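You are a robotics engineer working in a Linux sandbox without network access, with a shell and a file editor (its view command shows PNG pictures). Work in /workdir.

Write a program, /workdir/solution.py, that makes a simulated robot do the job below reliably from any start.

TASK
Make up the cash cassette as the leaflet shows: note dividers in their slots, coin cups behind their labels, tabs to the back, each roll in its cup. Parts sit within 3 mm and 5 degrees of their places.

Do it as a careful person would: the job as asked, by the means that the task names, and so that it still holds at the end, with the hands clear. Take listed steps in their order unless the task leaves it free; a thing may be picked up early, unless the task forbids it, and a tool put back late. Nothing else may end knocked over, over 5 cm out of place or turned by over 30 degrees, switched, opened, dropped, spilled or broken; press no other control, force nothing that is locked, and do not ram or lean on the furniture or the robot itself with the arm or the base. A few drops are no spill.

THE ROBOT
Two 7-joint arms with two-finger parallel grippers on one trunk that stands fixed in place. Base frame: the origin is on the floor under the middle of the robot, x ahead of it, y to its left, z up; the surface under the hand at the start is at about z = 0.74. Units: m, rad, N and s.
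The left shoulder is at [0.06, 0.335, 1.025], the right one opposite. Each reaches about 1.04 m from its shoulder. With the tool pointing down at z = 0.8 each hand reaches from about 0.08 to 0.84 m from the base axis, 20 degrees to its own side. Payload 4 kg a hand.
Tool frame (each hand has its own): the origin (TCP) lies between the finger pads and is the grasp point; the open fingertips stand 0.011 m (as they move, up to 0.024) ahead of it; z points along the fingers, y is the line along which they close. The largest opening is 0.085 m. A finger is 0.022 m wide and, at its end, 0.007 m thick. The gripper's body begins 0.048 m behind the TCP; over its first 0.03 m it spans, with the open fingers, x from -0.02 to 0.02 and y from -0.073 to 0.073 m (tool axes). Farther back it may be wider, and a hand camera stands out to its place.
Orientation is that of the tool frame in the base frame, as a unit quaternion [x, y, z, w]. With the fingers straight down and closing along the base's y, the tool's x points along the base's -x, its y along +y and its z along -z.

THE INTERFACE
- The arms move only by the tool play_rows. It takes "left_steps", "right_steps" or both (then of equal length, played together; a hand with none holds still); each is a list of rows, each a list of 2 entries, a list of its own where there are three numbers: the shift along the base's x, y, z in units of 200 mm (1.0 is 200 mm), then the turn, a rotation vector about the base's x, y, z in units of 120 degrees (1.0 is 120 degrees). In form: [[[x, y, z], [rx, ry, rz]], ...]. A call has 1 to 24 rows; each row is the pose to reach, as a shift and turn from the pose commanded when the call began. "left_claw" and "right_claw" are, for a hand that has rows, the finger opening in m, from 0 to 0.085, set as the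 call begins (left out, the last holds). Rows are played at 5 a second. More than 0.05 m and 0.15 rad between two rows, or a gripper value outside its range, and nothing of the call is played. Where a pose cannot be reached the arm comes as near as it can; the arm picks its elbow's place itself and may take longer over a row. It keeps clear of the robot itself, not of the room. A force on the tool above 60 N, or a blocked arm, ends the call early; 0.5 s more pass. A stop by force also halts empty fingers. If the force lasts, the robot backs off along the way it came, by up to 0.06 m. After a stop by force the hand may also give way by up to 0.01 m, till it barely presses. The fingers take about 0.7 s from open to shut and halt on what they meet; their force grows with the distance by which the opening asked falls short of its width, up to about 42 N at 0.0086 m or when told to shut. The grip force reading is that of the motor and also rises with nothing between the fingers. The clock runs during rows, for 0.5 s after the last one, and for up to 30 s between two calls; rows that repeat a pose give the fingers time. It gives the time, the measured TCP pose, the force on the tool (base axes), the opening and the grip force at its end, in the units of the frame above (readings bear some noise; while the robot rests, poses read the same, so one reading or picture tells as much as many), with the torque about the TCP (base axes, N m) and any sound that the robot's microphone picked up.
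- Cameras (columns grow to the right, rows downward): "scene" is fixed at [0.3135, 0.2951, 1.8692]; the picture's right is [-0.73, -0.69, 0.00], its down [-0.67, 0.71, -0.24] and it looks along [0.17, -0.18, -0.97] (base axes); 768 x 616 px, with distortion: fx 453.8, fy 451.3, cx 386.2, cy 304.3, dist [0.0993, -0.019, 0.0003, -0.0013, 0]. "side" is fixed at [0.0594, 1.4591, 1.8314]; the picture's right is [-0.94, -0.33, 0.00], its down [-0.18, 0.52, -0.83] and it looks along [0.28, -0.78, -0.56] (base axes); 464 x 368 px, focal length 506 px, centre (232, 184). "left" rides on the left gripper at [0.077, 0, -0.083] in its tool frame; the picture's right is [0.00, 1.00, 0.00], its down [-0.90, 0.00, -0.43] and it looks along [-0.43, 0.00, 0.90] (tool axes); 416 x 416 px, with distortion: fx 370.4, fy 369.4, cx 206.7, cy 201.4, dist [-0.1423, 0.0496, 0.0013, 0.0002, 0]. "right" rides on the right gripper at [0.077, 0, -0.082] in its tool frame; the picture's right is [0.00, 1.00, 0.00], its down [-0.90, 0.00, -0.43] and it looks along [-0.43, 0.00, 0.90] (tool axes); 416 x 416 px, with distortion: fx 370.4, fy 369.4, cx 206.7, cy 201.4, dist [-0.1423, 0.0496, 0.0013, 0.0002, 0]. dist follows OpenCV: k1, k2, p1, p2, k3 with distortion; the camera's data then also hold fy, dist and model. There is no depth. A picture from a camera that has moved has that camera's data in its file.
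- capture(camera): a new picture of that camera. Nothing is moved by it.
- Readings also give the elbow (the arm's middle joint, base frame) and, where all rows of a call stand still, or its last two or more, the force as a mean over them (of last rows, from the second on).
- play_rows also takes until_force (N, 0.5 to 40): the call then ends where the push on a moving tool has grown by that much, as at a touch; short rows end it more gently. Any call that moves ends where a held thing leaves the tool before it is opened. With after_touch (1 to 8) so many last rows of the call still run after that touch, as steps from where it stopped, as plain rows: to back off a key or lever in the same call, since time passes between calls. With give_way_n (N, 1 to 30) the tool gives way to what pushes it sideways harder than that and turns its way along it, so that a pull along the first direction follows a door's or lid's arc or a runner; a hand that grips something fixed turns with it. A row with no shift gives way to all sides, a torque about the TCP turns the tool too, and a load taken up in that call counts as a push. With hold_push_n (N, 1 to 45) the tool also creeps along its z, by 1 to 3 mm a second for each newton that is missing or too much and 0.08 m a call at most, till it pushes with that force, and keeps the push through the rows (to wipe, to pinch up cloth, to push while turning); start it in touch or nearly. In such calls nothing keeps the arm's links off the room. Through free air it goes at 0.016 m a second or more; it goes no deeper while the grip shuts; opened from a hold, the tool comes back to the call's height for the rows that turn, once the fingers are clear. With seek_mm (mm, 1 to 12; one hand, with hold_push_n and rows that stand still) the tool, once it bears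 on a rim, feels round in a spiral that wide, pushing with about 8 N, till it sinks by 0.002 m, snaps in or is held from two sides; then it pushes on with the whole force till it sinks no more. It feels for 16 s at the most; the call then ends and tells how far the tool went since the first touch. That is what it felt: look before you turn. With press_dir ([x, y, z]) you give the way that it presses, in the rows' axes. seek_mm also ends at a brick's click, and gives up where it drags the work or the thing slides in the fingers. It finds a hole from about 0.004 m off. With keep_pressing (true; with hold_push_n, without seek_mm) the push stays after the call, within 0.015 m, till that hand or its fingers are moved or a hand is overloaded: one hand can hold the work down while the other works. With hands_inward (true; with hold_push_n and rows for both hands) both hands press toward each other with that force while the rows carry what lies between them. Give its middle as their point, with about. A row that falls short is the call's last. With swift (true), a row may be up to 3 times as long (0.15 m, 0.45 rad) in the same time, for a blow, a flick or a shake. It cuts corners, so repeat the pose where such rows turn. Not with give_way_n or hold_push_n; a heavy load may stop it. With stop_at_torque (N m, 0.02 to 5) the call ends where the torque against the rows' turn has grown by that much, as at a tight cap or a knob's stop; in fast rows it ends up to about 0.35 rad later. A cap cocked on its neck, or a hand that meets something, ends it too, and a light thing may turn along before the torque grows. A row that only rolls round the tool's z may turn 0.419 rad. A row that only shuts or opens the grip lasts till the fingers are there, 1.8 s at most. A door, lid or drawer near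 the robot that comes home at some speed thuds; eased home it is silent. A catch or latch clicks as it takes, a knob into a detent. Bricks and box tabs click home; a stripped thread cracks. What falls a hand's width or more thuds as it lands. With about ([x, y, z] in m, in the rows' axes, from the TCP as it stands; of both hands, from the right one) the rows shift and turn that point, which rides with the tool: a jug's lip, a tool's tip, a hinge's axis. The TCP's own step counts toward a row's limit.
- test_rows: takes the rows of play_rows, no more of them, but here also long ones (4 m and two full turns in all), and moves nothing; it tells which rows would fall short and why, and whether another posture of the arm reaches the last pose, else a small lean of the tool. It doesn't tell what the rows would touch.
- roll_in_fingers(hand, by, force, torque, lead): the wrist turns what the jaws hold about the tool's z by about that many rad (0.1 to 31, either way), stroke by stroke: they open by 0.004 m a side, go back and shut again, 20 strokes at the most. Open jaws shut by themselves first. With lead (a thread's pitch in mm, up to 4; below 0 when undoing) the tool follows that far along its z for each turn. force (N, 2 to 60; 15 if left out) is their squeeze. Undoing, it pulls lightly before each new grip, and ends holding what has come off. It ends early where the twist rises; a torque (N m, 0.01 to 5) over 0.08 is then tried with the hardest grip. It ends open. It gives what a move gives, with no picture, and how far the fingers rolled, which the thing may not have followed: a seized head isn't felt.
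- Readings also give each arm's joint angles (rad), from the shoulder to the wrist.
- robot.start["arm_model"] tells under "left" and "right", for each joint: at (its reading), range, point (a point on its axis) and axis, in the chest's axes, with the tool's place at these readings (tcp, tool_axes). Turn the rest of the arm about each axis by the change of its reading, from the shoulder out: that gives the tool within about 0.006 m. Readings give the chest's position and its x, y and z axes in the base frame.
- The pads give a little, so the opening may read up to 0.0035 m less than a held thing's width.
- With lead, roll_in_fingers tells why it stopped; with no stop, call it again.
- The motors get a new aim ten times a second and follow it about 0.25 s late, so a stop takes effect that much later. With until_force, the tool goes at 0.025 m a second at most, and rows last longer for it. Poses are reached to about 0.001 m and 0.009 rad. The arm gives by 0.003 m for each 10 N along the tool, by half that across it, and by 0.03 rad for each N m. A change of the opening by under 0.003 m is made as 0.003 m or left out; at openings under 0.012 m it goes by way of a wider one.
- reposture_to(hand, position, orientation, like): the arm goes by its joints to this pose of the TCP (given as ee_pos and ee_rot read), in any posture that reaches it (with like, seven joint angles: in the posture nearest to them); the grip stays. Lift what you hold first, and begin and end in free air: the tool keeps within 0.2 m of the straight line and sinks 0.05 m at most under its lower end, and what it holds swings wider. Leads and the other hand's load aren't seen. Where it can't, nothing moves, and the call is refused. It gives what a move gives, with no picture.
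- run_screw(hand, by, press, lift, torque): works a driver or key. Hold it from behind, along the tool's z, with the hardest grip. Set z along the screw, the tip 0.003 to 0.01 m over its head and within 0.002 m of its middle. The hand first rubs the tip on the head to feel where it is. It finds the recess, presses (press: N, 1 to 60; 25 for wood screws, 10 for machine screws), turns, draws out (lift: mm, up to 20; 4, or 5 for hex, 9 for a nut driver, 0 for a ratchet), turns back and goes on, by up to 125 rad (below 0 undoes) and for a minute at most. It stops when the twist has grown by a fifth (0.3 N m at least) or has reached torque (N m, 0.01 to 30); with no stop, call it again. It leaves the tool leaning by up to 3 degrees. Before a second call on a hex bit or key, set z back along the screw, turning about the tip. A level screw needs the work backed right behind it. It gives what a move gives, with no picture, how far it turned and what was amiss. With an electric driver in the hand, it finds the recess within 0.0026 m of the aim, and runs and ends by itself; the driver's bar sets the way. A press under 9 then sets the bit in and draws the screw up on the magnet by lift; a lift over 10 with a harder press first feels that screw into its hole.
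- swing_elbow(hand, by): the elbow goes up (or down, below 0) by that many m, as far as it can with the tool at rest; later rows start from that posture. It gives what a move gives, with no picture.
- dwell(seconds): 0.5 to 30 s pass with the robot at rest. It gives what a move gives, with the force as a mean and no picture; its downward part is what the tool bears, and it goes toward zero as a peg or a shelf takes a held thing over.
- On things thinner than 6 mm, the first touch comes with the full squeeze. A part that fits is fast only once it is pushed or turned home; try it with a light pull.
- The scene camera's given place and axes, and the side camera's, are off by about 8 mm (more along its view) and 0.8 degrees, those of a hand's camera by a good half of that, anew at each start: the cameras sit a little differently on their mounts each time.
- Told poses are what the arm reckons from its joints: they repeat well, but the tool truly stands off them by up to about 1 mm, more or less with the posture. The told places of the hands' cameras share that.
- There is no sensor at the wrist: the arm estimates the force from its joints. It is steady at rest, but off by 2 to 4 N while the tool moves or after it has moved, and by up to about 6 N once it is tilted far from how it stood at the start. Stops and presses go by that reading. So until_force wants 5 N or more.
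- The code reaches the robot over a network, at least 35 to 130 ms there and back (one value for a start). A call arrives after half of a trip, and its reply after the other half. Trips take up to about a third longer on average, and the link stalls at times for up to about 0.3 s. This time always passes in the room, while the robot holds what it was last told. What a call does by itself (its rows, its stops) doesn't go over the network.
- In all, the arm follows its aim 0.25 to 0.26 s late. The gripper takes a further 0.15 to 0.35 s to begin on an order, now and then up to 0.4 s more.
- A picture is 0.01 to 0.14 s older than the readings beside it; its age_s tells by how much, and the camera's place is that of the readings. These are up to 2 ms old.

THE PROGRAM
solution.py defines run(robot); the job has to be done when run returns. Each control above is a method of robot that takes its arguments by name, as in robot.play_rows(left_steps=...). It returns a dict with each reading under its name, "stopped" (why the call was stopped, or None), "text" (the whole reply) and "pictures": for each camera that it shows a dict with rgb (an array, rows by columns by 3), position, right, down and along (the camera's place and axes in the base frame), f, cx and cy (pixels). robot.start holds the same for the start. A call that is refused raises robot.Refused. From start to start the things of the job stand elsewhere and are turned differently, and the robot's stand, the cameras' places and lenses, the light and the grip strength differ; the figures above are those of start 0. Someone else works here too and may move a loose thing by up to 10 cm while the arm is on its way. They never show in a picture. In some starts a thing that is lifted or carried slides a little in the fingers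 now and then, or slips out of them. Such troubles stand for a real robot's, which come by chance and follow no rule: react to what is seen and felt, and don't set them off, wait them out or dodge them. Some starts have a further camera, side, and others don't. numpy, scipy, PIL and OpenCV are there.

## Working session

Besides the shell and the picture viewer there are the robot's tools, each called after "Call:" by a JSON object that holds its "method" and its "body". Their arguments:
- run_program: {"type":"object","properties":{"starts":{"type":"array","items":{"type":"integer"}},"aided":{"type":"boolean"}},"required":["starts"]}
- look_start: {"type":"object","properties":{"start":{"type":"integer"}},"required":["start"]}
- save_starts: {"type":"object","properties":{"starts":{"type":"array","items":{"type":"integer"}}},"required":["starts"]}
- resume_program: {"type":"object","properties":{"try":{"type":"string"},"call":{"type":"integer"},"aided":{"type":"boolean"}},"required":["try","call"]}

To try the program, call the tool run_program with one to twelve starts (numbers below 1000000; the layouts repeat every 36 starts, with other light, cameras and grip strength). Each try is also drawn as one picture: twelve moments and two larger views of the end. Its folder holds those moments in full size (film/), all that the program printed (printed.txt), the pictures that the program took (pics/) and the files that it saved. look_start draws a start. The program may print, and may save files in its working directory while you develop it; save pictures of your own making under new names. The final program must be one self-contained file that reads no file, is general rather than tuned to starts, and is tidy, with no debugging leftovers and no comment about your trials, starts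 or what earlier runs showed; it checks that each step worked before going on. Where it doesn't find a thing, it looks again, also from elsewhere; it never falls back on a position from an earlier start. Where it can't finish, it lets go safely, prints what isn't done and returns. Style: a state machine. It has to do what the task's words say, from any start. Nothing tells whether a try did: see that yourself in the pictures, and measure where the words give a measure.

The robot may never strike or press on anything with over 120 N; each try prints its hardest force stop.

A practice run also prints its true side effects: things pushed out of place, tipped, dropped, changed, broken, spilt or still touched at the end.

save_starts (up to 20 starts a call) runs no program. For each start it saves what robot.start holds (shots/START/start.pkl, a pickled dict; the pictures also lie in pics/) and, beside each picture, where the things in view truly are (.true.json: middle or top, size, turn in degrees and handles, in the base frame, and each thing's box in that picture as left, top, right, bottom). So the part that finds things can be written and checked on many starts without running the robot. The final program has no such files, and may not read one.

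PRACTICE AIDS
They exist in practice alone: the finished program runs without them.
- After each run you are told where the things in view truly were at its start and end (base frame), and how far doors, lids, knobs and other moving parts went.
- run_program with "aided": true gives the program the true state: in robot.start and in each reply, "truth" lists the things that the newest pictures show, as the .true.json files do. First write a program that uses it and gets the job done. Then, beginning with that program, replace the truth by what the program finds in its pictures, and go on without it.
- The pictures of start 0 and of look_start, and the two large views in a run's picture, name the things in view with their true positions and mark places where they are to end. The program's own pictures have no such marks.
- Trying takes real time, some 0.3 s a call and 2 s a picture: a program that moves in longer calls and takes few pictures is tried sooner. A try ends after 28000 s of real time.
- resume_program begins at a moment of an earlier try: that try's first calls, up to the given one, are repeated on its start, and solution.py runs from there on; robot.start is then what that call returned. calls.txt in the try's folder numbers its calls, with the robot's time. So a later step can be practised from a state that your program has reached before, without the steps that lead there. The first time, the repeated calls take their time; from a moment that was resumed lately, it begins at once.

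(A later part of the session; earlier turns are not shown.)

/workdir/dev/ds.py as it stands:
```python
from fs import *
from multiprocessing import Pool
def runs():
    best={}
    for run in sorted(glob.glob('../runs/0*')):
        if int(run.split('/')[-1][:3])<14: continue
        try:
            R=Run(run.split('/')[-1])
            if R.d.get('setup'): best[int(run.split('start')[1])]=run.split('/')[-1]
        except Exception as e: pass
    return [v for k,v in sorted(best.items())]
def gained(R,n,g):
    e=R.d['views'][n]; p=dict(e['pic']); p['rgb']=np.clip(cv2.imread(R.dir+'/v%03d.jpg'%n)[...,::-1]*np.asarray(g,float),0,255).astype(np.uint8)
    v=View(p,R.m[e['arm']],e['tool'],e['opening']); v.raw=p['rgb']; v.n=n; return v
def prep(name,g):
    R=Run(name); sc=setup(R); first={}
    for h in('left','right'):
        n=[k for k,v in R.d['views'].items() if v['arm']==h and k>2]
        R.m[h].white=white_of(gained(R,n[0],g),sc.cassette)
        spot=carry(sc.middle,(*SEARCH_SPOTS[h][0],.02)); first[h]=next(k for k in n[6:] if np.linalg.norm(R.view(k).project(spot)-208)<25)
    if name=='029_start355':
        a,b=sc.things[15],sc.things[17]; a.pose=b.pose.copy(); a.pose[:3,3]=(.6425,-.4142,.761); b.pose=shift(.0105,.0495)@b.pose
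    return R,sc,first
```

View /workdir/view/a.png

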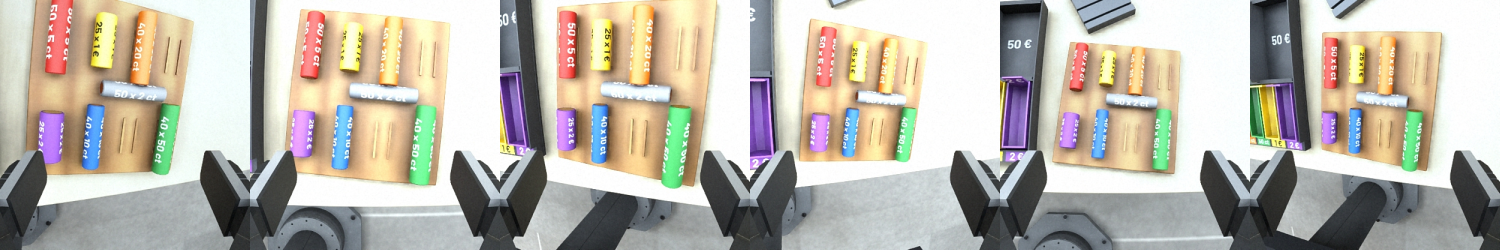

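```bash
cd /workdir && ls && wc -l src/* && grep -n "def lettering_of" -A32 src/30_vision.py && grep -n "LETTERING\|lettering_of\|vain_hunts" src/*.py
```

```text
dev
log.txt
pics
runs
shots
solution.py
src
start0
view
   137 src/10_geometry.py
   162 src/20_shapes.py
   426 src/30_vision.py
   156 src/40_arm.py
   293 src/50_things.py
   298 src/60_scene.py
   373 src/70_planning.py
   505 src/80_job.py
  2350 total
268:def lettering_of(views, roll, pose, others):
269-    """-1 where a wrapper's lettering is darker than its bare ends, 1 where it is brighter, 0 where none shows."""
270-    shade = np.vstack([unrolled(view, roll, pose, others, 0.6) for view in views])
271-    ratios = shade[:, 12:-12] / (np.fmin(shade[:, :6].mean(1), shade[:, -6:].mean(1))[:, None] + 1e-6)
272-    enough = 0.06 * np.isfinite(ratios).sum()
273-    return -1 if (ratios < 0.925).sum() > enough else int((ratios > 1.02).sum() > enough)
274-
275-
276-def print_agreement(views, roll, pose, others):
277-    """From 0 to 1, how well the views agree on the lettering of a roll's wrapper, as far as they share it."""
278-    shades = [unrolled(view, roll, pose, others, 0.35) for view in views]
279-    strokes = [shade[:, 3:] - shade[:, :-3] for shade in shades]
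280-    agreeing, shared = 0.0, 0.15 * (len(views) - 1)
281-    for a, other in itertools.combinations(strokes, 2):
282-        shifted = (np.roll(other, offset, (0, 1)) for offset in itertools.product(range(-2, 3), repeat=2))
283-        b = max(shifted, key=lambda b: np.nansum(a * b))
284-        agreeing += np.nansum(a * b)
285-        shared += np.sqrt(np.nansum(a * a + 0 * b) * np.nansum(b * b + 0 * a))
286-    return agreeing / shared
287-
288-
289-def calibrate(views, poses):
290-    """Solve for the camera's mount and the cassette's pose from views of it from several sides."""
291-    mount, first = views[0].mount, poses[0]
292-    values = np.r_[untwist(mount.error), first[:2, 3], heading(first)]
293-
294-    def place(values):
295-        return shift(*values[6:8], TABLE) @ turn(z=values[8])
296-
297-    def misses(values):
298-        mount.error = twist(values[:6])
299-        rows = [values[:6] / [0.004, 0.004, 0.006, 0.008, 0.008, 0.008]]
300-        for trace, (gaps, weights) in found:
src/30_vision.py:268:def lettering_of(views, roll, pose, others):
src/50_things.py:7:LETTERING = (-1, 1, 1, 1, 1, 1, -1, 1)  # dark or bright: it decides where glare turns grey white and orange yellow
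src/50_things.py:70:        self.tries = self.postponed = self.centrings = self.vain_hunts = 0
src/50_things.py:79:        paint = self.paint.washed_out() if self.vain_hunts else self.paint
src/50_things.py:148:        if self.missing and self.vain_hunts:
src/50_things.py:243:        self.lettering = LETTERING[coin]
src/50_things.py:259:        return lettering_of(views, self.shape, self.twins(pose)[0], others) == self.lettering
src/60_scene.py:297:        costs.append(unlike - np.multiply(LETTERING, np.clip(ink * 10, -1, 1)))
src/80_job.py:259:                thing.missing = not thing.vain_hunts  # at first, a sighting from afar earns no trust
src/80_job.py:264:        thing.postponed += thing.vain_hunts
src/80_job.py:265:        thing.vain_hunts += 1
```

```bash
cd /workdir && cat dev/t.py && cat dev/build.sh && cat dev/gt.py
```

```text
from ds import *
R=Run('040_start1109'); ims=[]
pose=[d['after']['poses']['2 ct roll'] for d in R.d['drops'] if d['name']=='2 ct roll' and not d['after']['flags']['2 ct roll'][0]][0]
for d in R.d['drops']:
    n=d['views'][0]
    if 191<=n<280 and d['name']=='2 ct roll':
        sc,t,V=case(R,n); vis=np.mean([v.shows(carry(pose,t.shape.core)) for v in V])
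        if vis<.6: continue
        f=t.fit(V,[pose],FREE*.3,sc.parts(t),3); g=t.proven(V,f,sc.parts(t)); 
        print(n,'q%.2f %.2f share %.2f'%(f.quality,g.quality,f.share),'tint',np.array([t.tint([v],f.pose) for v in V]),'print',t.has_own_print(V,f.pose,sc.parts(t)),sc._is_likely(V,t,g),err(t,V,f.pose))
        if len(ims)<6: ims+=[draw(v,[],1) for v in V]
mont(ims,'/workdir/view/a.png',6,.6)
#!/bin/bash
cd /workdir; cat src/[0-9]*.py > solution.py
if [ "$1" != final ]; then python3 - "$1" <<'PY'
import sys
h=open('/workdir/dev/hook.py').read()
open('/workdir/solution.py','a').write(h.replace('#EXTRA',open(sys.argv[1]).read() if sys.argv[1] else ''))
PY
fi
python3 -c "import runpy; runpy.run_path('/workdir/solution.py')" && wc -l solution.py
from ds import *
G={'plain':1,'warm':(1.25,1.02,.88),'cold':(.88,1,1.17),'green':(.92,1.1,.92),'pink':(1.08,.9,1.08),'bright':1.15,'dark':.7}
def job(a):
    name,k=a; g=G[k]
    try: R,sc,first=prep(name,g)
    except StopIteration: return name,k,['noview']
    ref={t.name:t.pose for t in sc.things}; out=[]
    for t in sc.things[3:]: t.pose=None; t.missing=True
    sc.mat=[]
    for h,things in (('right',sc.things[11:]),('left',sc.things[3:11])):
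        v=gained(R,first[h],g); sc.update(v,things)
        for t in things:
            if ref[t.name] is None: continue
            if t.missing:
                if v.shows(carry(ref[t.name],corners(t.shape.bounds))).all(): out.append('-'+t.name)
            else:
                e=np.linalg.norm(t.pose[:3,3]-ref[t.name][:3,3])/MM
                if e>8: out.append('WRONG %s %.0f'%(t.name,e))
    return name,k,out
if __name__=='__main__':
    from collections import Counter
    N=[n for n in runs() if n[:3]!='033'][::int(sys.argv[2])]
    with Pool(2) as P:
      for k in sys.argv[1].split(','):
        O=P.map(job,[(n,k) for n in N])
        print(k,len(N),dict(Counter(o for _,_,out in O for o in out if o[0]=='-')),[(n,o) for n,_,out in O for o in out if o[0]=='W'],flush=True)
```

```bash
cd /workdir && cat src/10_geometry.py src/20_shapes.py
```

```text
import itertools
from dataclasses import dataclass, replace
from enum import Enum, auto
from functools import cached_property

import cv2
import numpy as np
from scipy.optimize import least_squares, linear_sum_assignment, minimize
from scipy.spatial.transform import Rotation

MM = 0.001
DEG = np.pi / 180
TABLE = 0.74
UP = np.array([0.0, 0.0, 1.0])


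# ---------------------------------------------------------------- poses (4 x 4 matrices)

def frame(position=(0, 0, 0), axes=np.eye(3)):
    pose = np.eye(4)
    pose[:3, :3], pose[:3, 3] = axes, position
    return pose


def shift(x=0.0, y=0.0, z=0.0):
    return frame((x, y, z))


def turn(x=0.0, y=0.0, z=0.0):
    return frame(axes=Rotation.from_rotvec((x, y, z)).as_matrix())


def twist(six):
    """The pose made of a shift and a rotation vector."""
    return shift(*six[:3]) @ turn(*six[3:])


def untwist(pose):
    return np.r_[pose[:3, 3], Rotation.from_matrix(pose[:3, :3]).as_rotvec()]


def inverse(pose):
    return np.linalg.inv(pose)


def carry(pose, points):
    return np.asarray(points) @ pose[:3, :3].T + pose[:3, 3]


def heading(pose):
    return np.arctan2(pose[1, 0], pose[0, 0])


def wrap(angle, period=2 * np.pi):
    return (angle + period / 2) % period - period / 2


def unit(vectors):
    return vectors / np.maximum(np.linalg.norm(vectors, axis=-1, keepdims=True), 1e-12)


def apart(a, b):
    """Distance and angle between two poses."""
    six = untwist(inverse(a) @ b)
    return np.linalg.norm(six[:3]), np.linalg.norm(six[3:])


def near(a, b, distance, angle):
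    return np.all(np.less(apart(a, b), (distance, angle)))


def distinct(poses, count, distance, angle):
    """The first so many of the poses that aren't near an earlier one."""
    chosen = []
    for pose in poses:
        if len(chosen) == count:
            break
        if not any(near(pose, other, distance, angle) for other in chosen):
            chosen.append(pose)
    return chosen


def box(x0, x1, y0, y1, z0, z1):
    """A box, given in mm, as its low and its high corner in m."""
    return np.sort(np.array([[x0, y0, z0], [x1, y1, z1]]) * MM, axis=0)


def corners(solid):
    return np.array(list(itertools.product(*solid.T)))


def inside(points, boxes, margin=0.0):
    points = np.asarray(points)[:, None]
    return ((points > boxes[:, 0] - margin) & (points < boxes[:, 1] + margin)).all(2).any(1)


def hidden(points, eye, boxes, margin=0.0):
    """Which of the points have one of the boxes between them and the eye."""
    way = eye - points
    way = np.where(np.abs(way) < 1e-9, 1e-9, way)[:, None]
    low = (boxes[:, 0] - margin - points[:, None]) / way
    high = (boxes[:, 1] + margin - points[:, None]) / way
    enter = np.maximum(np.minimum(low, high).max(2), 0)
    leave = np.minimum(np.maximum(low, high).min(2), 1)
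    return (enter < leave).any(1)


def raised(pose, height):
    return shift(z=height) @ pose


def lean(pose):
    """The rotation vector by which the pose's z leans from the upright."""
    return unit(np.cross(UP, pose[:3, 2])) * np.arccos(np.clip(pose[2, 2], -1, 1))


def levelled(pose):
    return frame(pose[:3, 3]) @ turn(*-lean(pose)) @ frame(axes=pose[:3, :3])


class Bulk:
    """Sets of boxes, each set at its pose."""

    def __init__(self, parts):
        self.middles = np.vstack([carry(pose, boxes.mean(1)) for boxes, pose in parts])
        self.halves = np.vstack([np.ptp(boxes, axis=1) / 2 for boxes, _ in parts])
        self.axes = np.vstack([np.tile(pose[:3, :3].T, (len(boxes), 1, 1)) for boxes, pose in parts])

    def room(self, boxes, pose, sweep=np.zeros(3), enough=10 * MM):
        """The least gap to the boxes as they move from the pose by the sweep; below 0 they collide."""
        axes, halves = pose[:3, :3].T, np.ptp(boxes, axis=1) / 2
        between = self.middles[:, None] - carry(pose, boxes.mean(1)) - sweep / 2
        crossed = np.cross(self.axes[:, :, None], axes).reshape(-1, 9, 3)
        normals = np.concatenate([self.axes, np.broadcast_to(axes, self.axes.shape), unit(crossed + 1e-9)], 1)
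        reach = (np.abs(normals @ self.axes.transpose(0, 2, 1)) @ self.halves[:, :, None]
                 + np.abs(normals @ axes.T) @ halves.T + np.abs(normals @ sweep)[:, :, None] / 2)
        return min((np.abs(normals @ between.transpose(0, 2, 1)) - reach).max(1).min(), enough)


# ---------------------------------------------------------------- the shapes of the things

@dataclass
class Edges:
    """Points on edges, the way each edge runs and, where known, the way to its brighter side."""
    points: np.ndarray
    along: np.ndarray
    brighter: np.ndarray

    def __getitem__(self, keep):
        return Edges(self.points[keep], self.along[keep], self.brighter[keep])


def dotted(start, end, spacing, trim=1.5 * MM):
    length = np.linalg.norm(end - start)
    trim = min(trim, length / 4)
    count = max(int(np.ceil((length - 2 * trim) / spacing)), min(int(length / MM), 4))
    at = trim + (np.arange(count) + 0.5) / count * (length - 2 * trim)
    return start + np.outer(at / length, end - start)


def lattice(solid, counts):
    axes = [np.linspace(low, high, count + 2)[1:-1] for low, high, count in zip(*solid, counts)]
    return np.array(list(itertools.product(*axes)))


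class Solid:
    """A thing made of boxes, with bright rectangles printed on its top faces."""

    def __init__(self, boxes, prints=(), spacing=4 * MM, trim=1.5 * MM, lying_edges_only=False):
        self.boxes = np.array(boxes)
        self.bounds = np.array([self.boxes[:, 0].min(0), self.boxes[:, 1].max(0)])
        self.body = np.minimum(self.bounds, (np.inf, np.inf, np.median(self.boxes[:, 1, 2])))  # without a tab
        rows = []
        for solid in self.boxes:
            for start, end, first, second in self._box_edges(solid):
                if lying_edges_only and not second[2]:
                    continue
                for point in dotted(start, end, spacing, trim):
                    beside = [point + (first - second) * 2e-4, point + (second - first) * 2e-4]
                    if not inside(beside, self.boxes).any():
                        rows.append((point, unit(end - start), first, second, np.zeros(3)))
        for patch in prints:
            for start, end, first, second in self._box_edges(patch):
                if second[2] > 0:
                    rows += [(point, unit(end - start), UP, UP, -first)
                             for point in dotted(start, end, spacing)]
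        self.points, self.along, self.first, self.second, self.ink = np.swapaxes(rows, 0, 1)
        self.core = lattice(self.bounds, (7, 3, 1))
        self.core[:, 2] = np.median(self.boxes[:, :, 2].mean(1))

    @staticmethod
    def _box_edges(solid):
        for (a, b), i, j in itertools.product(((0, 1), (0, 2), (1, 2)), (0, 1), (0, 1)):
            ends = solid.copy()
            ends[:, a], ends[:, b] = solid[i, a], solid[j, b]
            yield ends[0], ends[1], np.eye(3)[a] * (2 * i - 1), np.eye(3)[b] * (2 * j - 1)

    def edges(self, eye, up, every=1):
        """The edges that show from the eye; of two faces, the one turned upward is the brighter."""
        sight = unit(eye - self.points)
        first, second = (self.first * sight).sum(1), (self.second * sight).sum(1)
        crease = (np.minimum(first, second) > 0.02) & ~self.ink.any(1)
        lit = (self.first - self.second) @ up
        toward = (self.first - self.second) * np.sign(lit)[:, None]
        shows = np.flatnonzero((np.maximum(first, second) > 0) & ~(crease & (np.abs(lit) < 0.3)))[::every]
        shows = shows[~hidden((self.points + (self.first + self.second) * 1e-4)[shows], eye, self.boxes)]
        return Edges(self.points, self.along, np.where(crease[:, None], toward, self.ink))[shows]


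class Plate(Solid):
    """An upright sheet whose upper corners are rounded."""

    def __init__(self, solid, radius):
        super().__init__([solid], spacing=3 * MM, trim=0.0)
        hubs = np.clip(self.points, solid[0] + (radius, 0, 0), solid[1] - (radius, 0, radius))
        out = unit(self.points - hubs)
        bent = np.abs(out[:, 0] * out[:, 2]) > 0
        self.points[bent] = (hubs + out * radius)[bent]
        for normals in (self.first, self.second):
            rim = bent & (normals[:, 1] == 0)
            normals[rim] = out[rim]
        self.along[bent] = np.cross(self.first, self.second)[bent]
        self.core = lattice(solid * (1, 1, 1.9), (7, 1, 3))  # its faces mirror, but its upper rim is always bright


class Cylinder:
    """A roll, lying along its own x."""

    def __init__(self, diameter, length):
        self.radius, self.length = diameter * MM / 2, length * MM
        self.bounds = self.body = np.outer([-1, 1], [self.length / 2, self.radius, self.radius])
        self.boxes = self.bounds[None]
        self.core = lattice(self.bounds * [1.15, 1, 1], (7, 3, 1))
        self.skin = (self.radius * self._spokes(np.arange(-120, 121, 6) * DEG + np.pi / 2)[:, None]
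                     + np.outer(np.arange(4 - length / 2, length / 2 - 4, 0.75), (MM, 0, 0)))

    @staticmethod
    def _spokes(angles):
        return np.c_[np.zeros(len(angles)), np.cos(angles), np.sin(angles)]

    def edges(self, eye, up, every=1):
        """Its outline from the eye, and that of the coin that shows in the wrapper's end."""
        axis = np.array([1.0, 0.0, 0.0])
        end = axis * self.length / 2
        facing = np.arctan2(eye[2], eye[1])
        half = np.arccos(min(self.radius / np.hypot(eye[1], eye[2]), 1))
        points, along = [], []
        for side in (-1, 1):
            flank = self.radius * self._spokes([facing + side * half])[0]
            points.append(dotted(flank - end, flank + end, 3 * MM))
            along.append(np.tile(axis, (len(points[-1]), 1)))
            middle = facing + np.pi * (side * eye[0] > self.length / 2)
            spokes = self._spokes(middle + np.arcsin(np.linspace(-0.8, 0.8, 11)))
            points.append(side * end + spokes * (self.radius - 0.6 * MM))
            along.append(np.cross(axis, spokes))
            if unit(eye - side * end)[0] * side > 0.2:
                spokes = self._spokes(np.arange(16) * np.pi / 8)
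                points.append(side * end + spokes * (self.radius - 2.3 * MM))
                along.append(np.cross(axis, spokes))
        points = np.vstack(points)
        return Edges(points, np.vstack(along), np.zeros_like(points))[::every]


# The cassette's x runs from its middle to its back, its y to its left; z = 0 is the table.
BAY_SIDES = (3.5 - np.arange(8)) * 44
SLOT_SIDES = (88, 0, -88)
BAY_MIDDLE, SLOT_MIDDLE = -71, 67.15
FLOOR, RIB, LEDGE, WALL = 7, 21.4, 22.7, 34.2
LABELS = [box(-147, -130.8, y - 19.15, y + 19.15, LEDGE, LEDGE) for y in BAY_SIDES]
COMB = [(-177.5, -91.75), (-84.25, -3.75), (3.75, 84.25), (91.75, 177.5)]
BAY_FLOORS = [box(-126.8, -15.3, y - 20.4, y + 20.4, FLOOR + 0.5, FLOOR + 0.5) for y in BAY_SIDES]
CASSETTE_FLOOR = box(-128.7, 145.3, -177.5, 177.5, 0, FLOOR)
CASSETTE = Solid(
    [box(-149, -128.7, -180, 180, 0, LEDGE), CASSETTE_FLOOR,
     box(-128.7, 148.7, -180, -177.5, 3, WALL), box(-128.7, 148.7, 177.5, 180, 3, WALL),
     box(-13.6, -10.9, -177.5, 177.5, FLOOR, WALL), box(145.3, 148.7, -177.5, 177.5, 0, WALL)]
    + [box(x0, x1, y0, y1, FLOOR, WALL) for x0, x1 in ((-10.9, -5.9), (139.7, 145.3)) for y0, y1 in COMB]
    + [box(-128.7, -13.6, y - 0.65, y + 0.65, FLOOR, RIB) for y in BAY_SIDES[1:] + 22],
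    prints=LABELS + BAY_FLOORS, spacing=5 * MM, lying_edges_only=True)

# A cup's x points to its tab.
RIM, TAB = 30, 54
CUP = Solid([box(-55, 55, -20, -17.1, 1.8, RIM), box(-55, 55, 17.1, 20, 1.8, RIM),
             box(-55, -52.2, -17.1, 17.1, 0, RIM), box(52.3, 55, -17.1, 17.1, 0, TAB),
             box(-52.2, 52.3, -17.1, 17.1, 0, 3)], spacing=3 * MM)
DIVIDER = Plate(box(-77.4, 77.4, -1.45, 1.45, -24, 24), 6.5 * MM)
RACK = Solid([box(-50, 50, y0, y1, 0, 18.4) for y0, y1 in ((-48, -34), (-30, -2), (2, 30), (34, 48))])
RACK_SLOTS = [shift(0, y * MM, 29 * MM) for y in (-32, 0, 32)]
SLOT_PLAY = shift(z=-17 * MM) @ turn(x=4 * DEG) @ shift(z=17 * MM)
ROLLS = [Cylinder(*size) for size in ((16.7, 84), (19.2, 84), (21.7, 84), (20.2, 77.7),
                                      (22.7, 86.1), (24.7, 95.7), (23.7, 58.8), (26.2, 55.5))]

# The leaflet leans back on a stand. Its z runs up the sheet; it shows eight dark drawings on white paper.
LEAFLET = np.array([box(-6, 170, -216, 216, 0, 311)])
LEAFLET_LEAN = 30 * DEG
DRAWINGS = np.vstack([lattice(box(0, 0, y - 52, y + 52, z - 26, z + 26), (1, 5, 3))
                      for y in (-150, -50, 50, 150) for z in (68, 192)])
PAPER = np.vstack([lattice(box(0, 0, -215, 215, z, z), (1, 30, 1)) for z in (20, 114, 152, 238)]
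                  + [lattice(box(0, 0, y, y, 20, 260), (1, 1, 16)) for y in (-205, -100, 0, 100, 205)])
```

```bash
cd /workdir && cat src/30_vision.py
```

```text
# ---------------------------------------------------------------- pictures and model fitting

def tip_reach(opening):
    """How far the fingertips stand ahead of the TCP: the fingers swing on links."""
    link = 0.0571
    return 0.024 - link + np.sqrt(link ** 2 - (opening / 2 - 0.0063) ** 2)


def finger_boxes(opening):
    tip, half = tip_reach(opening) / MM, opening / 2 / MM
    return np.array([solid for s in (-1, 1) for solid in (
        box(-11, 11, s * half, s * (half + 7.5), tip - 38, tip),
        box(-8, 8, s * half, s * (half + 13.5), tip - 38, tip - 6),
        box(-14, 14, s * half, s * (half + 18), tip - 46, tip - 36),
        box(-19, 19, s * half, s * (half + 34), tip - 60, tip - 44),
        box(-19, 19, s * half, s * (half * 0.55 + 50), tip - 76, tip - 56))])


def direction_of(run):
    """Which of the 12 directions of the edge maps lies across an edge that runs this way."""
    return np.rint(np.arctan2(run[..., 0], -run[..., 1]) * 12 / np.pi).astype(int) % 12


class Mount:
    """How a camera truly sits, as a correction to its told pose, and what it makes of white."""

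    def __init__(self):
        self.error = np.eye(4)
        self.white = np.ones(3, np.float32)
        self.offsets = [np.zeros(3)]  # shifts that brought its views from the side in line with the other camera's


class View:
    def __init__(self, picture, mount, tool, opening):
        self.told = frame(picture["position"], Rotation.from_matrix(
            np.c_[picture["right"], picture["down"], picture["along"]]).as_matrix())
        self.mount, self.covers, self.tints = mount, [], {}
        self.cover(finger_boxes(opening), tool)
        self.focal = np.array([picture["f"], picture.get("fy", picture["f"])])
        self.centre = np.array([picture["cx"], picture["cy"]])
        self.lens = np.asarray(picture.get("dist", np.zeros(5)))
        self.rgb = cv2.GaussianBlur(np.asarray(picture["rgb"], np.float32) / 255, (0, 0), 0.7)
        self.size = np.array(self.rgb.shape[1::-1])

    @property
    def pose(self):
        return self.told @ self.mount.error

    def cover(self, boxes, pose):
        """Note a part of the robot that stands in the picture."""
        self.covers.append((boxes, inverse(self.told) @ pose))

    def project(self, points):
        local = carry(inverse(self.pose), points)
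        depth = np.maximum(local[..., 2], 1e-3)
        x, y = local[..., 0] / depth, local[..., 1] / depth
        k1, k2, p1, p2, k3 = self.lens
        r = np.minimum(x * x + y * y, 2.0)
        gain = 1 + r * (k1 + r * (k2 + r * k3))
        bent = np.stack([x * gain + 2 * p1 * x * y + p2 * (r + 2 * x * x),
                         y * gain + 2 * p2 * x * y + p1 * (r + 2 * y * y)], -1)
        return bent * self.focal + self.centre

    def ground(self, pixel, height):
        """The point at that height which shows at the pixel."""
        bent = (np.asarray(pixel, float) - self.centre) / self.focal
        ray = self.pose[:3, :3] @ np.r_[cv2.undistortPoints(bent[None, None], np.eye(3), self.lens)[0, 0], 1]
        return self.pose[:3, 3] + ray * (height - self.pose[2, 3]) / min(ray[2], -0.2)

    @cached_property
    def hsv(self):
        """Hue, saturation and brightness, free of the cast and with the table's brightness near 1."""
        rgb = cv2.GaussianBlur(self.rgb, (0, 0), 1) / self.mount.white
        evenly_clipped = np.minimum(rgb, 1 / self.mount.white.max())
        return np.dstack([cv2.cvtColor(evenly_clipped, cv2.COLOR_RGB2HSV)[..., :2], rgb.max(2)])

    def tint(self, colour):
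        """How like the colour each pixel is, as one layer."""
        if colour not in self.tints:
            self.tints[colour] = colour.likeness(self.hsv).astype(np.float32)[None]
        return self.tints[colour]

    @cached_property
    def edge_maps(self):
        """For each of 12 directions, how clear an edge lies across it near each pixel."""
        right, down = (cv2.Sobel(self.rgb, cv2.CV_32F, *order) / 8 for order in ((1, 0), (0, 1)))
        power = (right ** 2 + down ** 2).mean(2)
        maps = []
        for angle in np.arange(12) * np.pi / 12:
            part = ((right * np.cos(angle) + down * np.sin(angle)) ** 2).mean(2)
            level = (part / (part + 0.018 ** 2) * (part / (power + 1e-9)) ** 4).astype(np.float32)
            maps.append(cv2.GaussianBlur(cv2.dilate(level, np.ones((3, 3))), (0, 0), 1.3))
        return np.array(maps)

    @cached_property
    def segments(self):
        """The ends, in pixels, of the straight edges in the picture."""
        detector = cv2.createLineSegmentDetector(cv2.LSD_REFINE_STD, 1.0, 0.6, 1.0)
        found = [detector.detect((layer * 255).astype(np.uint8))[0] for layer in (self.rgb.max(2), self.rgb.min(2))]
        ends = np.vstack([np.zeros((0, 1, 4))] + [lines for lines in found if lines is not None]).reshape(-1, 2, 2)
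        return ends[np.linalg.norm(ends[:, 0] - ends[:, 1], axis=1) > 24]

    def look_up(self, layers, layer, pixels):
        """The values at the pixels; outside the picture, 0."""
        at = np.rint(pixels).astype(int)
        within = np.clip(at, 0, self.size - 1)
        return layers[layer, within[..., 1], within[..., 0]] * (at == within).all(-1)

    def edginess(self, points, along):
        """How clear an edge the picture has at each of the points, running that way."""
        pixels = self.project(points)
        return self.look_up(self.edge_maps, direction_of(self.project(points + along * MM) - pixels), pixels)

    def colours(self, pixels):
        grid = np.clip(pixels, -10, 3000).astype(np.float32).reshape(len(pixels), -1, 2)
        found = cv2.remap(self.rgb, grid, None, cv2.INTER_LINEAR, borderMode=cv2.BORDER_REPLICATE)
        return found.reshape(*pixels.shape[:-1], 3)

    def shows(self, points, others=()):
        """Which points lie in the picture, behind neither the robot nor one of the others."""
        pixels = self.project(points)
        seen = ((pixels > 4) & (pixels < self.size - 5)).all(1)
        covers = [(shape.boxes, pose, 0.8 * MM) for shape, pose in others]
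        covers += [(boxes, self.told @ pose, 2 * MM) for boxes, pose in self.covers]
        for boxes, pose, margin in covers:
            back = inverse(pose)
            seen[seen] = ~hidden(carry(back, points[seen]), carry(back, self.pose[:3, 3]), boxes, margin)
        return seen


class Trace:
    """A shape's edges laid into a view, and how strong an edge the picture has beside each."""
    STEP = 0.5

    def __init__(self, view, shape, pose, reach, others=()):
        edges = shape.edges(carry(inverse(pose), view.pose[:3, 3]), pose[2, :3])
        whole = max(len(edges.points), 1)
        edges = edges[view.shows(carry(pose, edges.points), others)]
        spots = carry(pose, edges.points)
        pixels = view.project(spots)
        moves = np.stack([(view.project(spots + axis * 1e-5) - pixels) / 1e-5 for axis in pose[:3, :3].T], 2)
        run = np.einsum("nij,nj->ni", moves, edges.along)
        keep = np.linalg.norm(run, axis=1) > 0.12 * np.linalg.norm(moves, axis=(1, 2))
        edges, moves, run, self.pixels = edges[keep], moves[keep], unit(run[keep]), pixels[keep]
        self.view, self.edges, self.share = view, edges, len(self.pixels) / whole
        self.normals = run[:, ::-1] * [1, -1]
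        across = np.einsum("ni,nij->nj", self.normals, moves)
        self.slopes = np.c_[across, np.cross(edges.points, across)]
        away = np.outer(1 / carry(inverse(view.pose), spots[keep])[:, 2], view.pose[:3, 2] @ pose[:3, :3])
        self.recession = np.c_[away, np.cross(edges.points, away)]
        self.offsets = np.arange(-np.ceil(reach), np.ceil(reach) + 0.1, self.STEP)
        self.strength = np.zeros((0, len(self.offsets)))
        if len(self.pixels):
            self.strength = self._strength(run, np.sign((across * edges.brighter).sum(1)))

    def _strength(self, run, sign):
        steps = np.r_[self.offsets[0] - self.STEP, self.offsets, self.offsets[-1] + self.STEP]
        line = self.pixels[:, None] + steps[:, None] * self.normals[:, None]
        colours = sum(self.view.colours(line + k * run[:, None]) for k in (-1.5, 0, 1.5)) / 3
        change = colours[:, 2:] - colours[:, :-2]
        return np.sqrt((change ** 2).mean(2)) * (change.sum(2) * sign[:, None] >= 0)

    def _peaks(self):
        """From 0 to 1, how clear the edge is at each offset (but the outermost) where there is one."""
        before, here, after = self.strength[:, :-2], self.strength[:, 1:-1], self.strength[:, 2:]
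        return np.where((here > before) & (here >= after) & (here > 0.009), here / (here + 0.025), 0)

    def votes(self, twists, blur):
        """How well the edges would sit after each of these small changes of the pose."""
        if not len(self.pixels):
            return np.zeros(len(twists))
        level = cv2.dilate(self._peaks().astype(np.float32), np.ones((1, 2 * int(blur / self.STEP) + 1)))
        level = cv2.GaussianBlur(level, (0, 1), blur / self.STEP)
        moves = self.slopes @ twists.T / (1 + self.recession @ twists.T)
        index = np.rint((moves - self.offsets[1]) / self.STEP).astype(np.intp)
        return np.take_along_axis(level, np.clip(index, 0, level.shape[1] - 1), 1).sum(0)

    def matches(self):
        """For each point the offset in pixels to the nearest clear edge, and a weight."""
        peaks = self._peaks()
        best = (peaks * np.exp(-(self.offsets[1:-1] / self.offsets[-1]) ** 2 * 1.5)).argmax(1)
        rows = np.arange(len(peaks))
        a, b, c = (self.strength[rows, best + k] for k in range(3))
        fine = np.clip(0.5 * (c - a) / np.maximum(2 * b - a - c, 1e-9), -1, 1)
        return self.offsets[best + 1] + fine * self.STEP, peaks[rows, best]


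@dataclass
class Fit:
    pose: np.ndarray
    quality: float = 0.0   # the share of the edges in view that agree with the pictures
    clarity: float = 0.0   # the same, with faint edges counting less
    share: float = 0.0     # the share of the edges that is in view

    def merit(self):
        """For comparing fits that lie far apart: where little shows, it agrees more easily."""
        return self.quality + self.share / 6


FLAT = np.array([10 * MM, 10 * MM, 0, 0, 0, 10 * DEG])
FREE = np.array([10 * MM, 10 * MM, 10 * MM, 10 * DEG, 10 * DEG, 10 * DEG])


def search(views, shape, pose, span, others=(), count=1, budget=8000):
    """The best distinct poses on a grid that spans so much, along and about the shape's own axes."""
    slopes = np.vstack([Trace(view, shape, pose, 1, others).slopes for view in views])
    if len(slopes) < 8:
        return [pose]
    sweep = np.percentile(np.abs(slopes), 90, axis=0) * span
    pitch = 1.0
    while np.prod(2 * np.ceil(sweep / pitch) + 1) > budget:
        pitch *= 1.1
    axes = [np.linspace(-s, s, 2 * int(np.ceil(w / pitch)) + 1) for s, w in zip(span, sweep)]
    twists = np.stack(np.meshgrid(*axes), -1).reshape(-1, 6)
    reach = min((np.abs(slopes) @ span).max() + 3, 120)
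    votes = sum(Trace(view, shape, pose, reach, others).votes(twists, 0.45 * pitch) for view in views)
    found = []
    for _ in range(count):
        best = twists[votes.argmax()]
        found.append(pose @ twist(best))
        votes[(np.abs(twists - best) <= 0.3 * span).all(1)] = 0
    return found


def refine(views, shape, pose, slack, others=(), reaches=(4, 3, 2, 2)):
    """Draw the shape's edges onto those in the pictures; slack tells how freely the pose may move."""
    start = pose
    for reach in reaches:
        traces = [Trace(view, shape, pose, reach, others) for view in views]
        slopes = np.vstack([trace.slopes for trace in traces])
        if len(slopes) < 8:
            return Fit(pose)
        leeway = np.maximum(np.linalg.norm(slopes[:, :3], axis=1) * 0.35 * MM, 1)
        slopes = slopes * slack
        gaps, weights = np.hstack([trace.matches() for trace in traces])
        gone = untwist(inverse(start) @ pose) / np.maximum(slack, 1e-9) * (slack > 0)
        step = np.zeros(6)
        for width in (reach, reach / 2, reach / 4, reach / 4):
            trust = weights / (1 + ((gaps - slopes @ step) / width / leeway) ** 2)
            step = np.linalg.solve(slopes.T @ (slopes * trust[:, None]) + 4 * np.eye(6),
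                                   slopes.T @ (gaps * trust) - 4 * gone)
        pose = pose @ twist(step * slack)
    miss = np.abs(gaps - slopes @ step) / leeway
    return Fit(pose, np.mean((weights > 0) & (miss < 1)), np.mean(weights * np.exp(-miss ** 2 / 2)),
               max(trace.share for trace in traces))


def locate(views, shape, pose, span, others=(), slack=None, guesses=1, play=0.0):
    """The best fit within the span, and some play; of two that are nearly as good, the one nearer to the pose."""
    slack = span + play if slack is None else slack
    starts = search(views, shape, pose, span, others, guesses) + [pose] * (guesses > 1)
    fits = [refine(views, shape, search(views, shape, start, np.maximum(span * 0.25, play), others)[0], slack, others)
            for start in starts]
    return max(fits, key=lambda fit: fit.clarity * (
        1 - 0.06 * np.linalg.norm(untwist(inverse(pose) @ fit.pose)[span > 0] / span[span > 0])))


def unrolled(view, roll, pose, others, facing):
    """The brightness of a roll's wrapper, round it and along it; not a number where it doesn't show."""
    skin, outward = carry(pose, roll.skin), unit(roll.skin * (0, 1, 1)) @ pose[:3, :3].T
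    seen = view.shows(skin.reshape(-1, 3), others).reshape(skin.shape[:2])
    seen &= (outward * unit(view.pose[:3, 3] - skin)).sum(2) > facing
    return np.where(seen, view.colours(view.project(skin)).mean(2), np.nan)


def lettering_of(views, roll, pose, others):
    """-1 where a wrapper's lettering is darker than its bare ends, 1 where it is brighter, 0 where none shows."""
    shade = np.vstack([unrolled(view, roll, pose, others, 0.6) for view in views])
    ratios = shade[:, 12:-12] / (np.fmin(shade[:, :6].mean(1), shade[:, -6:].mean(1))[:, None] + 1e-6)
    enough = 0.06 * np.isfinite(ratios).sum()
    return -1 if (ratios < 0.925).sum() > enough else int((ratios > 1.02).sum() > enough)


def print_agreement(views, roll, pose, others):
    """From 0 to 1, how well the views agree on the lettering of a roll's wrapper, as far as they share it."""
    shades = [unrolled(view, roll, pose, others, 0.35) for view in views]
    strokes = [shade[:, 3:] - shade[:, :-3] for shade in shades]
    agreeing, shared = 0.0, 0.15 * (len(views) - 1)
    for a, other in itertools.combinations(strokes, 2):
        shifted = (np.roll(other, offset, (0, 1)) for offset in itertools.product(range(-2, 3), repeat=2))
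        b = max(shifted, key=lambda b: np.nansum(a * b))
        agreeing += np.nansum(a * b)
        shared += np.sqrt(np.nansum(a * a + 0 * b) * np.nansum(b * b + 0 * a))
    return agreeing / shared


def calibrate(views, poses):
    """Solve for the camera's mount and the cassette's pose from views of it from several sides."""
    mount, first = views[0].mount, poses[0]
    values = np.r_[untwist(mount.error), first[:2, 3], heading(first)]

    def place(values):
        return shift(*values[6:8], TABLE) @ turn(z=values[8])

    def misses(values):
        mount.error = twist(values[:6])
        rows = [values[:6] / [0.004, 0.004, 0.006, 0.008, 0.008, 0.008]]
        for trace, (gaps, weights) in found:
            pixels = trace.view.project(carry(place(values), trace.edges.points))
            rows.append((((pixels - trace.pixels) * trace.normals).sum(1) - gaps) * weights)
        return np.concatenate(rows)

    traces = [Trace(view, CASSETTE, pose, 2) for view, pose in zip(views, poses)]
    found = [(trace, trace.matches()) for trace in traces]
    values = least_squares(misses, values, loss="soft_l1", x_scale=0.01).x
    mount.error = twist(values[:6])
    return place(values)


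@dataclass(frozen=True)
class Colour:
    """Ranges of hue (degrees), saturation and brightness."""
    hue: tuple = (0, 360)
    vivid: tuple = (0.33, 1.0)
    shade: tuple = (0.15, 2.0)

    def washed_out(self):
        return Colour((self.hue[0] - 10, self.hue[1] + 28), (self.vivid[0] / 2, self.vivid[1]),
                      (self.shade[0] * 0.75, self.shade[1]))

    def likeness(self, hsv):
        ranges = np.array([self.hue, self.vivid, self.shade], np.float32)
        beyond = np.abs(wrap(hsv - ranges.mean(1), 360)) - np.ptp(ranges, axis=1) / 2
        return np.exp(-((np.maximum(beyond, 0) / (5, 0.08, 0.08)) ** 2).sum(-1))

    def share(self, view, points):
        """How much of what shows of these points has the colour."""
        columns, rows = np.rint(view.project(points[view.shows(points)])).astype(int).T
        return self.likeness(view.hsv[rows, columns]).mean() if len(rows) else 0.0


def candidates(view, shape, colour, stance, count, turns, known=(), tile=60):
    """Rough poses beside the known things at which the shape might show, in that stance."""
    tint = view.tint(colour)[0].copy()
    for other, pose in known:
        outline = view.project(carry(pose, np.vstack([corners(solid) for solid in other.boxes])))
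        cv2.fillConvexPoly(tint, cv2.convexHull(np.clip(outline, -3000, 3000).astype(np.int32)), 0)
    layers = np.concatenate([view.edge_maps, tint[None]])
    found = []
    for top, left in itertools.product(range(0, view.size[1], tile), range(0, view.size[0], tile)):
        rows, columns = np.nonzero(cv2.blur(tint[top:top + tile, left:left + tile], (9, 9))[::3, ::3] > 0.25)
        if not len(rows):
            continue
        pixels = np.c_[columns * 3 + left, rows * 3 + top]
        for angle in np.arange(turns) * 10 * DEG:
            pose = turn(z=angle) @ stance
            middle = carry(pose, shape.core).mean(0)
            anchor = view.ground(pixels.mean(0), middle[2])
            posed = shift(*(anchor - middle)) @ pose
            edges = shape.edges(carry(inverse(posed), view.pose[:3, 3]), posed[2, :3])
            edges = edges[::max(len(edges.points) // 50, 1)]
            marks = view.project(carry(posed, np.vstack([edges.points, shape.core])))
            n = len(edges.points)
            run = view.project(carry(posed, edges.points + edges.along * MM)) - marks[:n]
            values = view.look_up(layers, np.r_[direction_of(run), [12] * len(shape.core)],
                                  pixels[:, None] + marks - view.project(anchor))
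            scores = values[:, :n].mean(1) * (0.3 + values[:, n:].mean(1))
            found.append((scores.max(), pixels[scores.argmax()], pose, middle))
    return distinct((shift(*(view.ground(pixel, middle[2]) - middle)) @ pose
                     for _, pixel, pose, middle in sorted(found, key=lambda entry: -entry[0])), count, 12 * MM, 25 * DEG)


def lines_in_space(views, colour, longest, count=50):
    """Straight edges with the colour beside them on which the views agree, as frames whose x runs along them."""
    heights, steps = TABLE + np.arange(-2, 125, 1.5)[:, None] * MM, np.linspace(0.05, 0.95, 7)[:, None]
    found = []
    for view in views:
        for start, end in view.segments:
            pixels, aside = start + steps * (end - start), unit(end - start)[::-1] * (3, -3)
            if max(view.look_up(view.tint(colour), 0, pixels + side).mean() for side in (aside, -aside)) < 0.3:
                continue
            starts, ends = np.broadcast_arrays(view.ground(start, heights)[:, None], view.ground(end, heights))
            fits = np.linalg.norm(ends - starts, axis=2) < longest + 6 * MM
            starts, runs = starts[fits][:, None], (ends - starts)[fits][:, None]
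            if not fits.any():
                continue
            scores = np.prod([other.edginess(starts + steps * runs, unit(runs)).mean(1) + 0.1
                              for other in views if other is not view], 0)
            best = scores.argmax()
            way, length = unit(runs[best, 0]), np.linalg.norm(runs[best])
            way *= np.sign(way[0] + way[1] * 0.6)
            side = unit(np.cross(UP, way))
            found.append((scores[best] * np.sqrt(length), length,
                          frame(starts[best, 0] + runs[best, 0] / 2, np.c_[way, side, np.cross(way, side)])))
    found.sort(key=lambda entry: -entry[0])
    kept = distinct((line for _, _, line in found), count, 5 * MM, 4 * DEG)
    return [(line, length) for _, length, line in found if any(line is other for other in kept)]


def laid_on_lines(views, shape, colour, ridges):
    """Guesses, each a pose and shifts of it: one of the shape's long ridges is laid on each line and rolled."""
    longest = np.ptp(shape.bounds[:, 0])
    for line, length in lines_in_space(views, colour, longest):
        play = max(longest - length, 0) / 2
        slides = np.outer(np.linspace(-play, play, int(play / 0.002) + 1), line[:3, 0])
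        for roll, ridge in itertools.product(np.arange(0, 360, 9) * DEG, ridges):
            pose = line @ turn(x=roll) @ inverse(ridge)
            if carry(pose, shape.core)[:, 2].min() > TABLE - 4 * MM:
                yield pose, slides


def slid_along_sight(views, shape, colour):
    """Guesses for a roll: where one seems to lie level in a view, it may be nearer or farther, and pitched."""
    for view in views:
        for pose in candidates(view, shape, colour, shift(z=TABLE + 0.035), 10, 18):
            sight = unit(view.pose[:3, 3] - pose[:3, 3])
            for pitch in np.arange(-60, 61, 7.5) * DEG:
                pitched = pose @ turn(*unit(np.cross(sight @ pose[:3, :3], (1, 0, 0))) * pitch)
                yield pitched, np.array([(sight * nearer + pose[:3, 0] * along) * MM for nearer, along
                                         in itertools.product(range(-30, 46, 3), range(-15, 16, 3))])


def ranked_guesses(views, shape, colour, guesses, enough):
    """The best pose of each guess, in the order of how well outline and colour agree with all the views."""
    found = []
    for pose, slides in guesses:
        edginess = likeness = 0
        for view in views:
            edges = shape.edges(carry(inverse(pose), view.pose[:3, 3]), pose[2, :3], 3)
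            edginess += view.edginess(carry(pose, edges.points) + slides[:, None], edges.along @ pose[:3, :3].T).mean(1)
            likeness += view.look_up(view.tint(colour), 0, view.project(carry(pose, shape.core) + slides[:, None])).mean(1)
        scores = edginess * (1 + np.minimum(likeness, enough * len(views)))
        found.append((scores.max(), frame(slides[scores.argmax()]) @ pose))
    return [pose for _, pose in sorted(found, key=lambda entry: -entry[0])]
```

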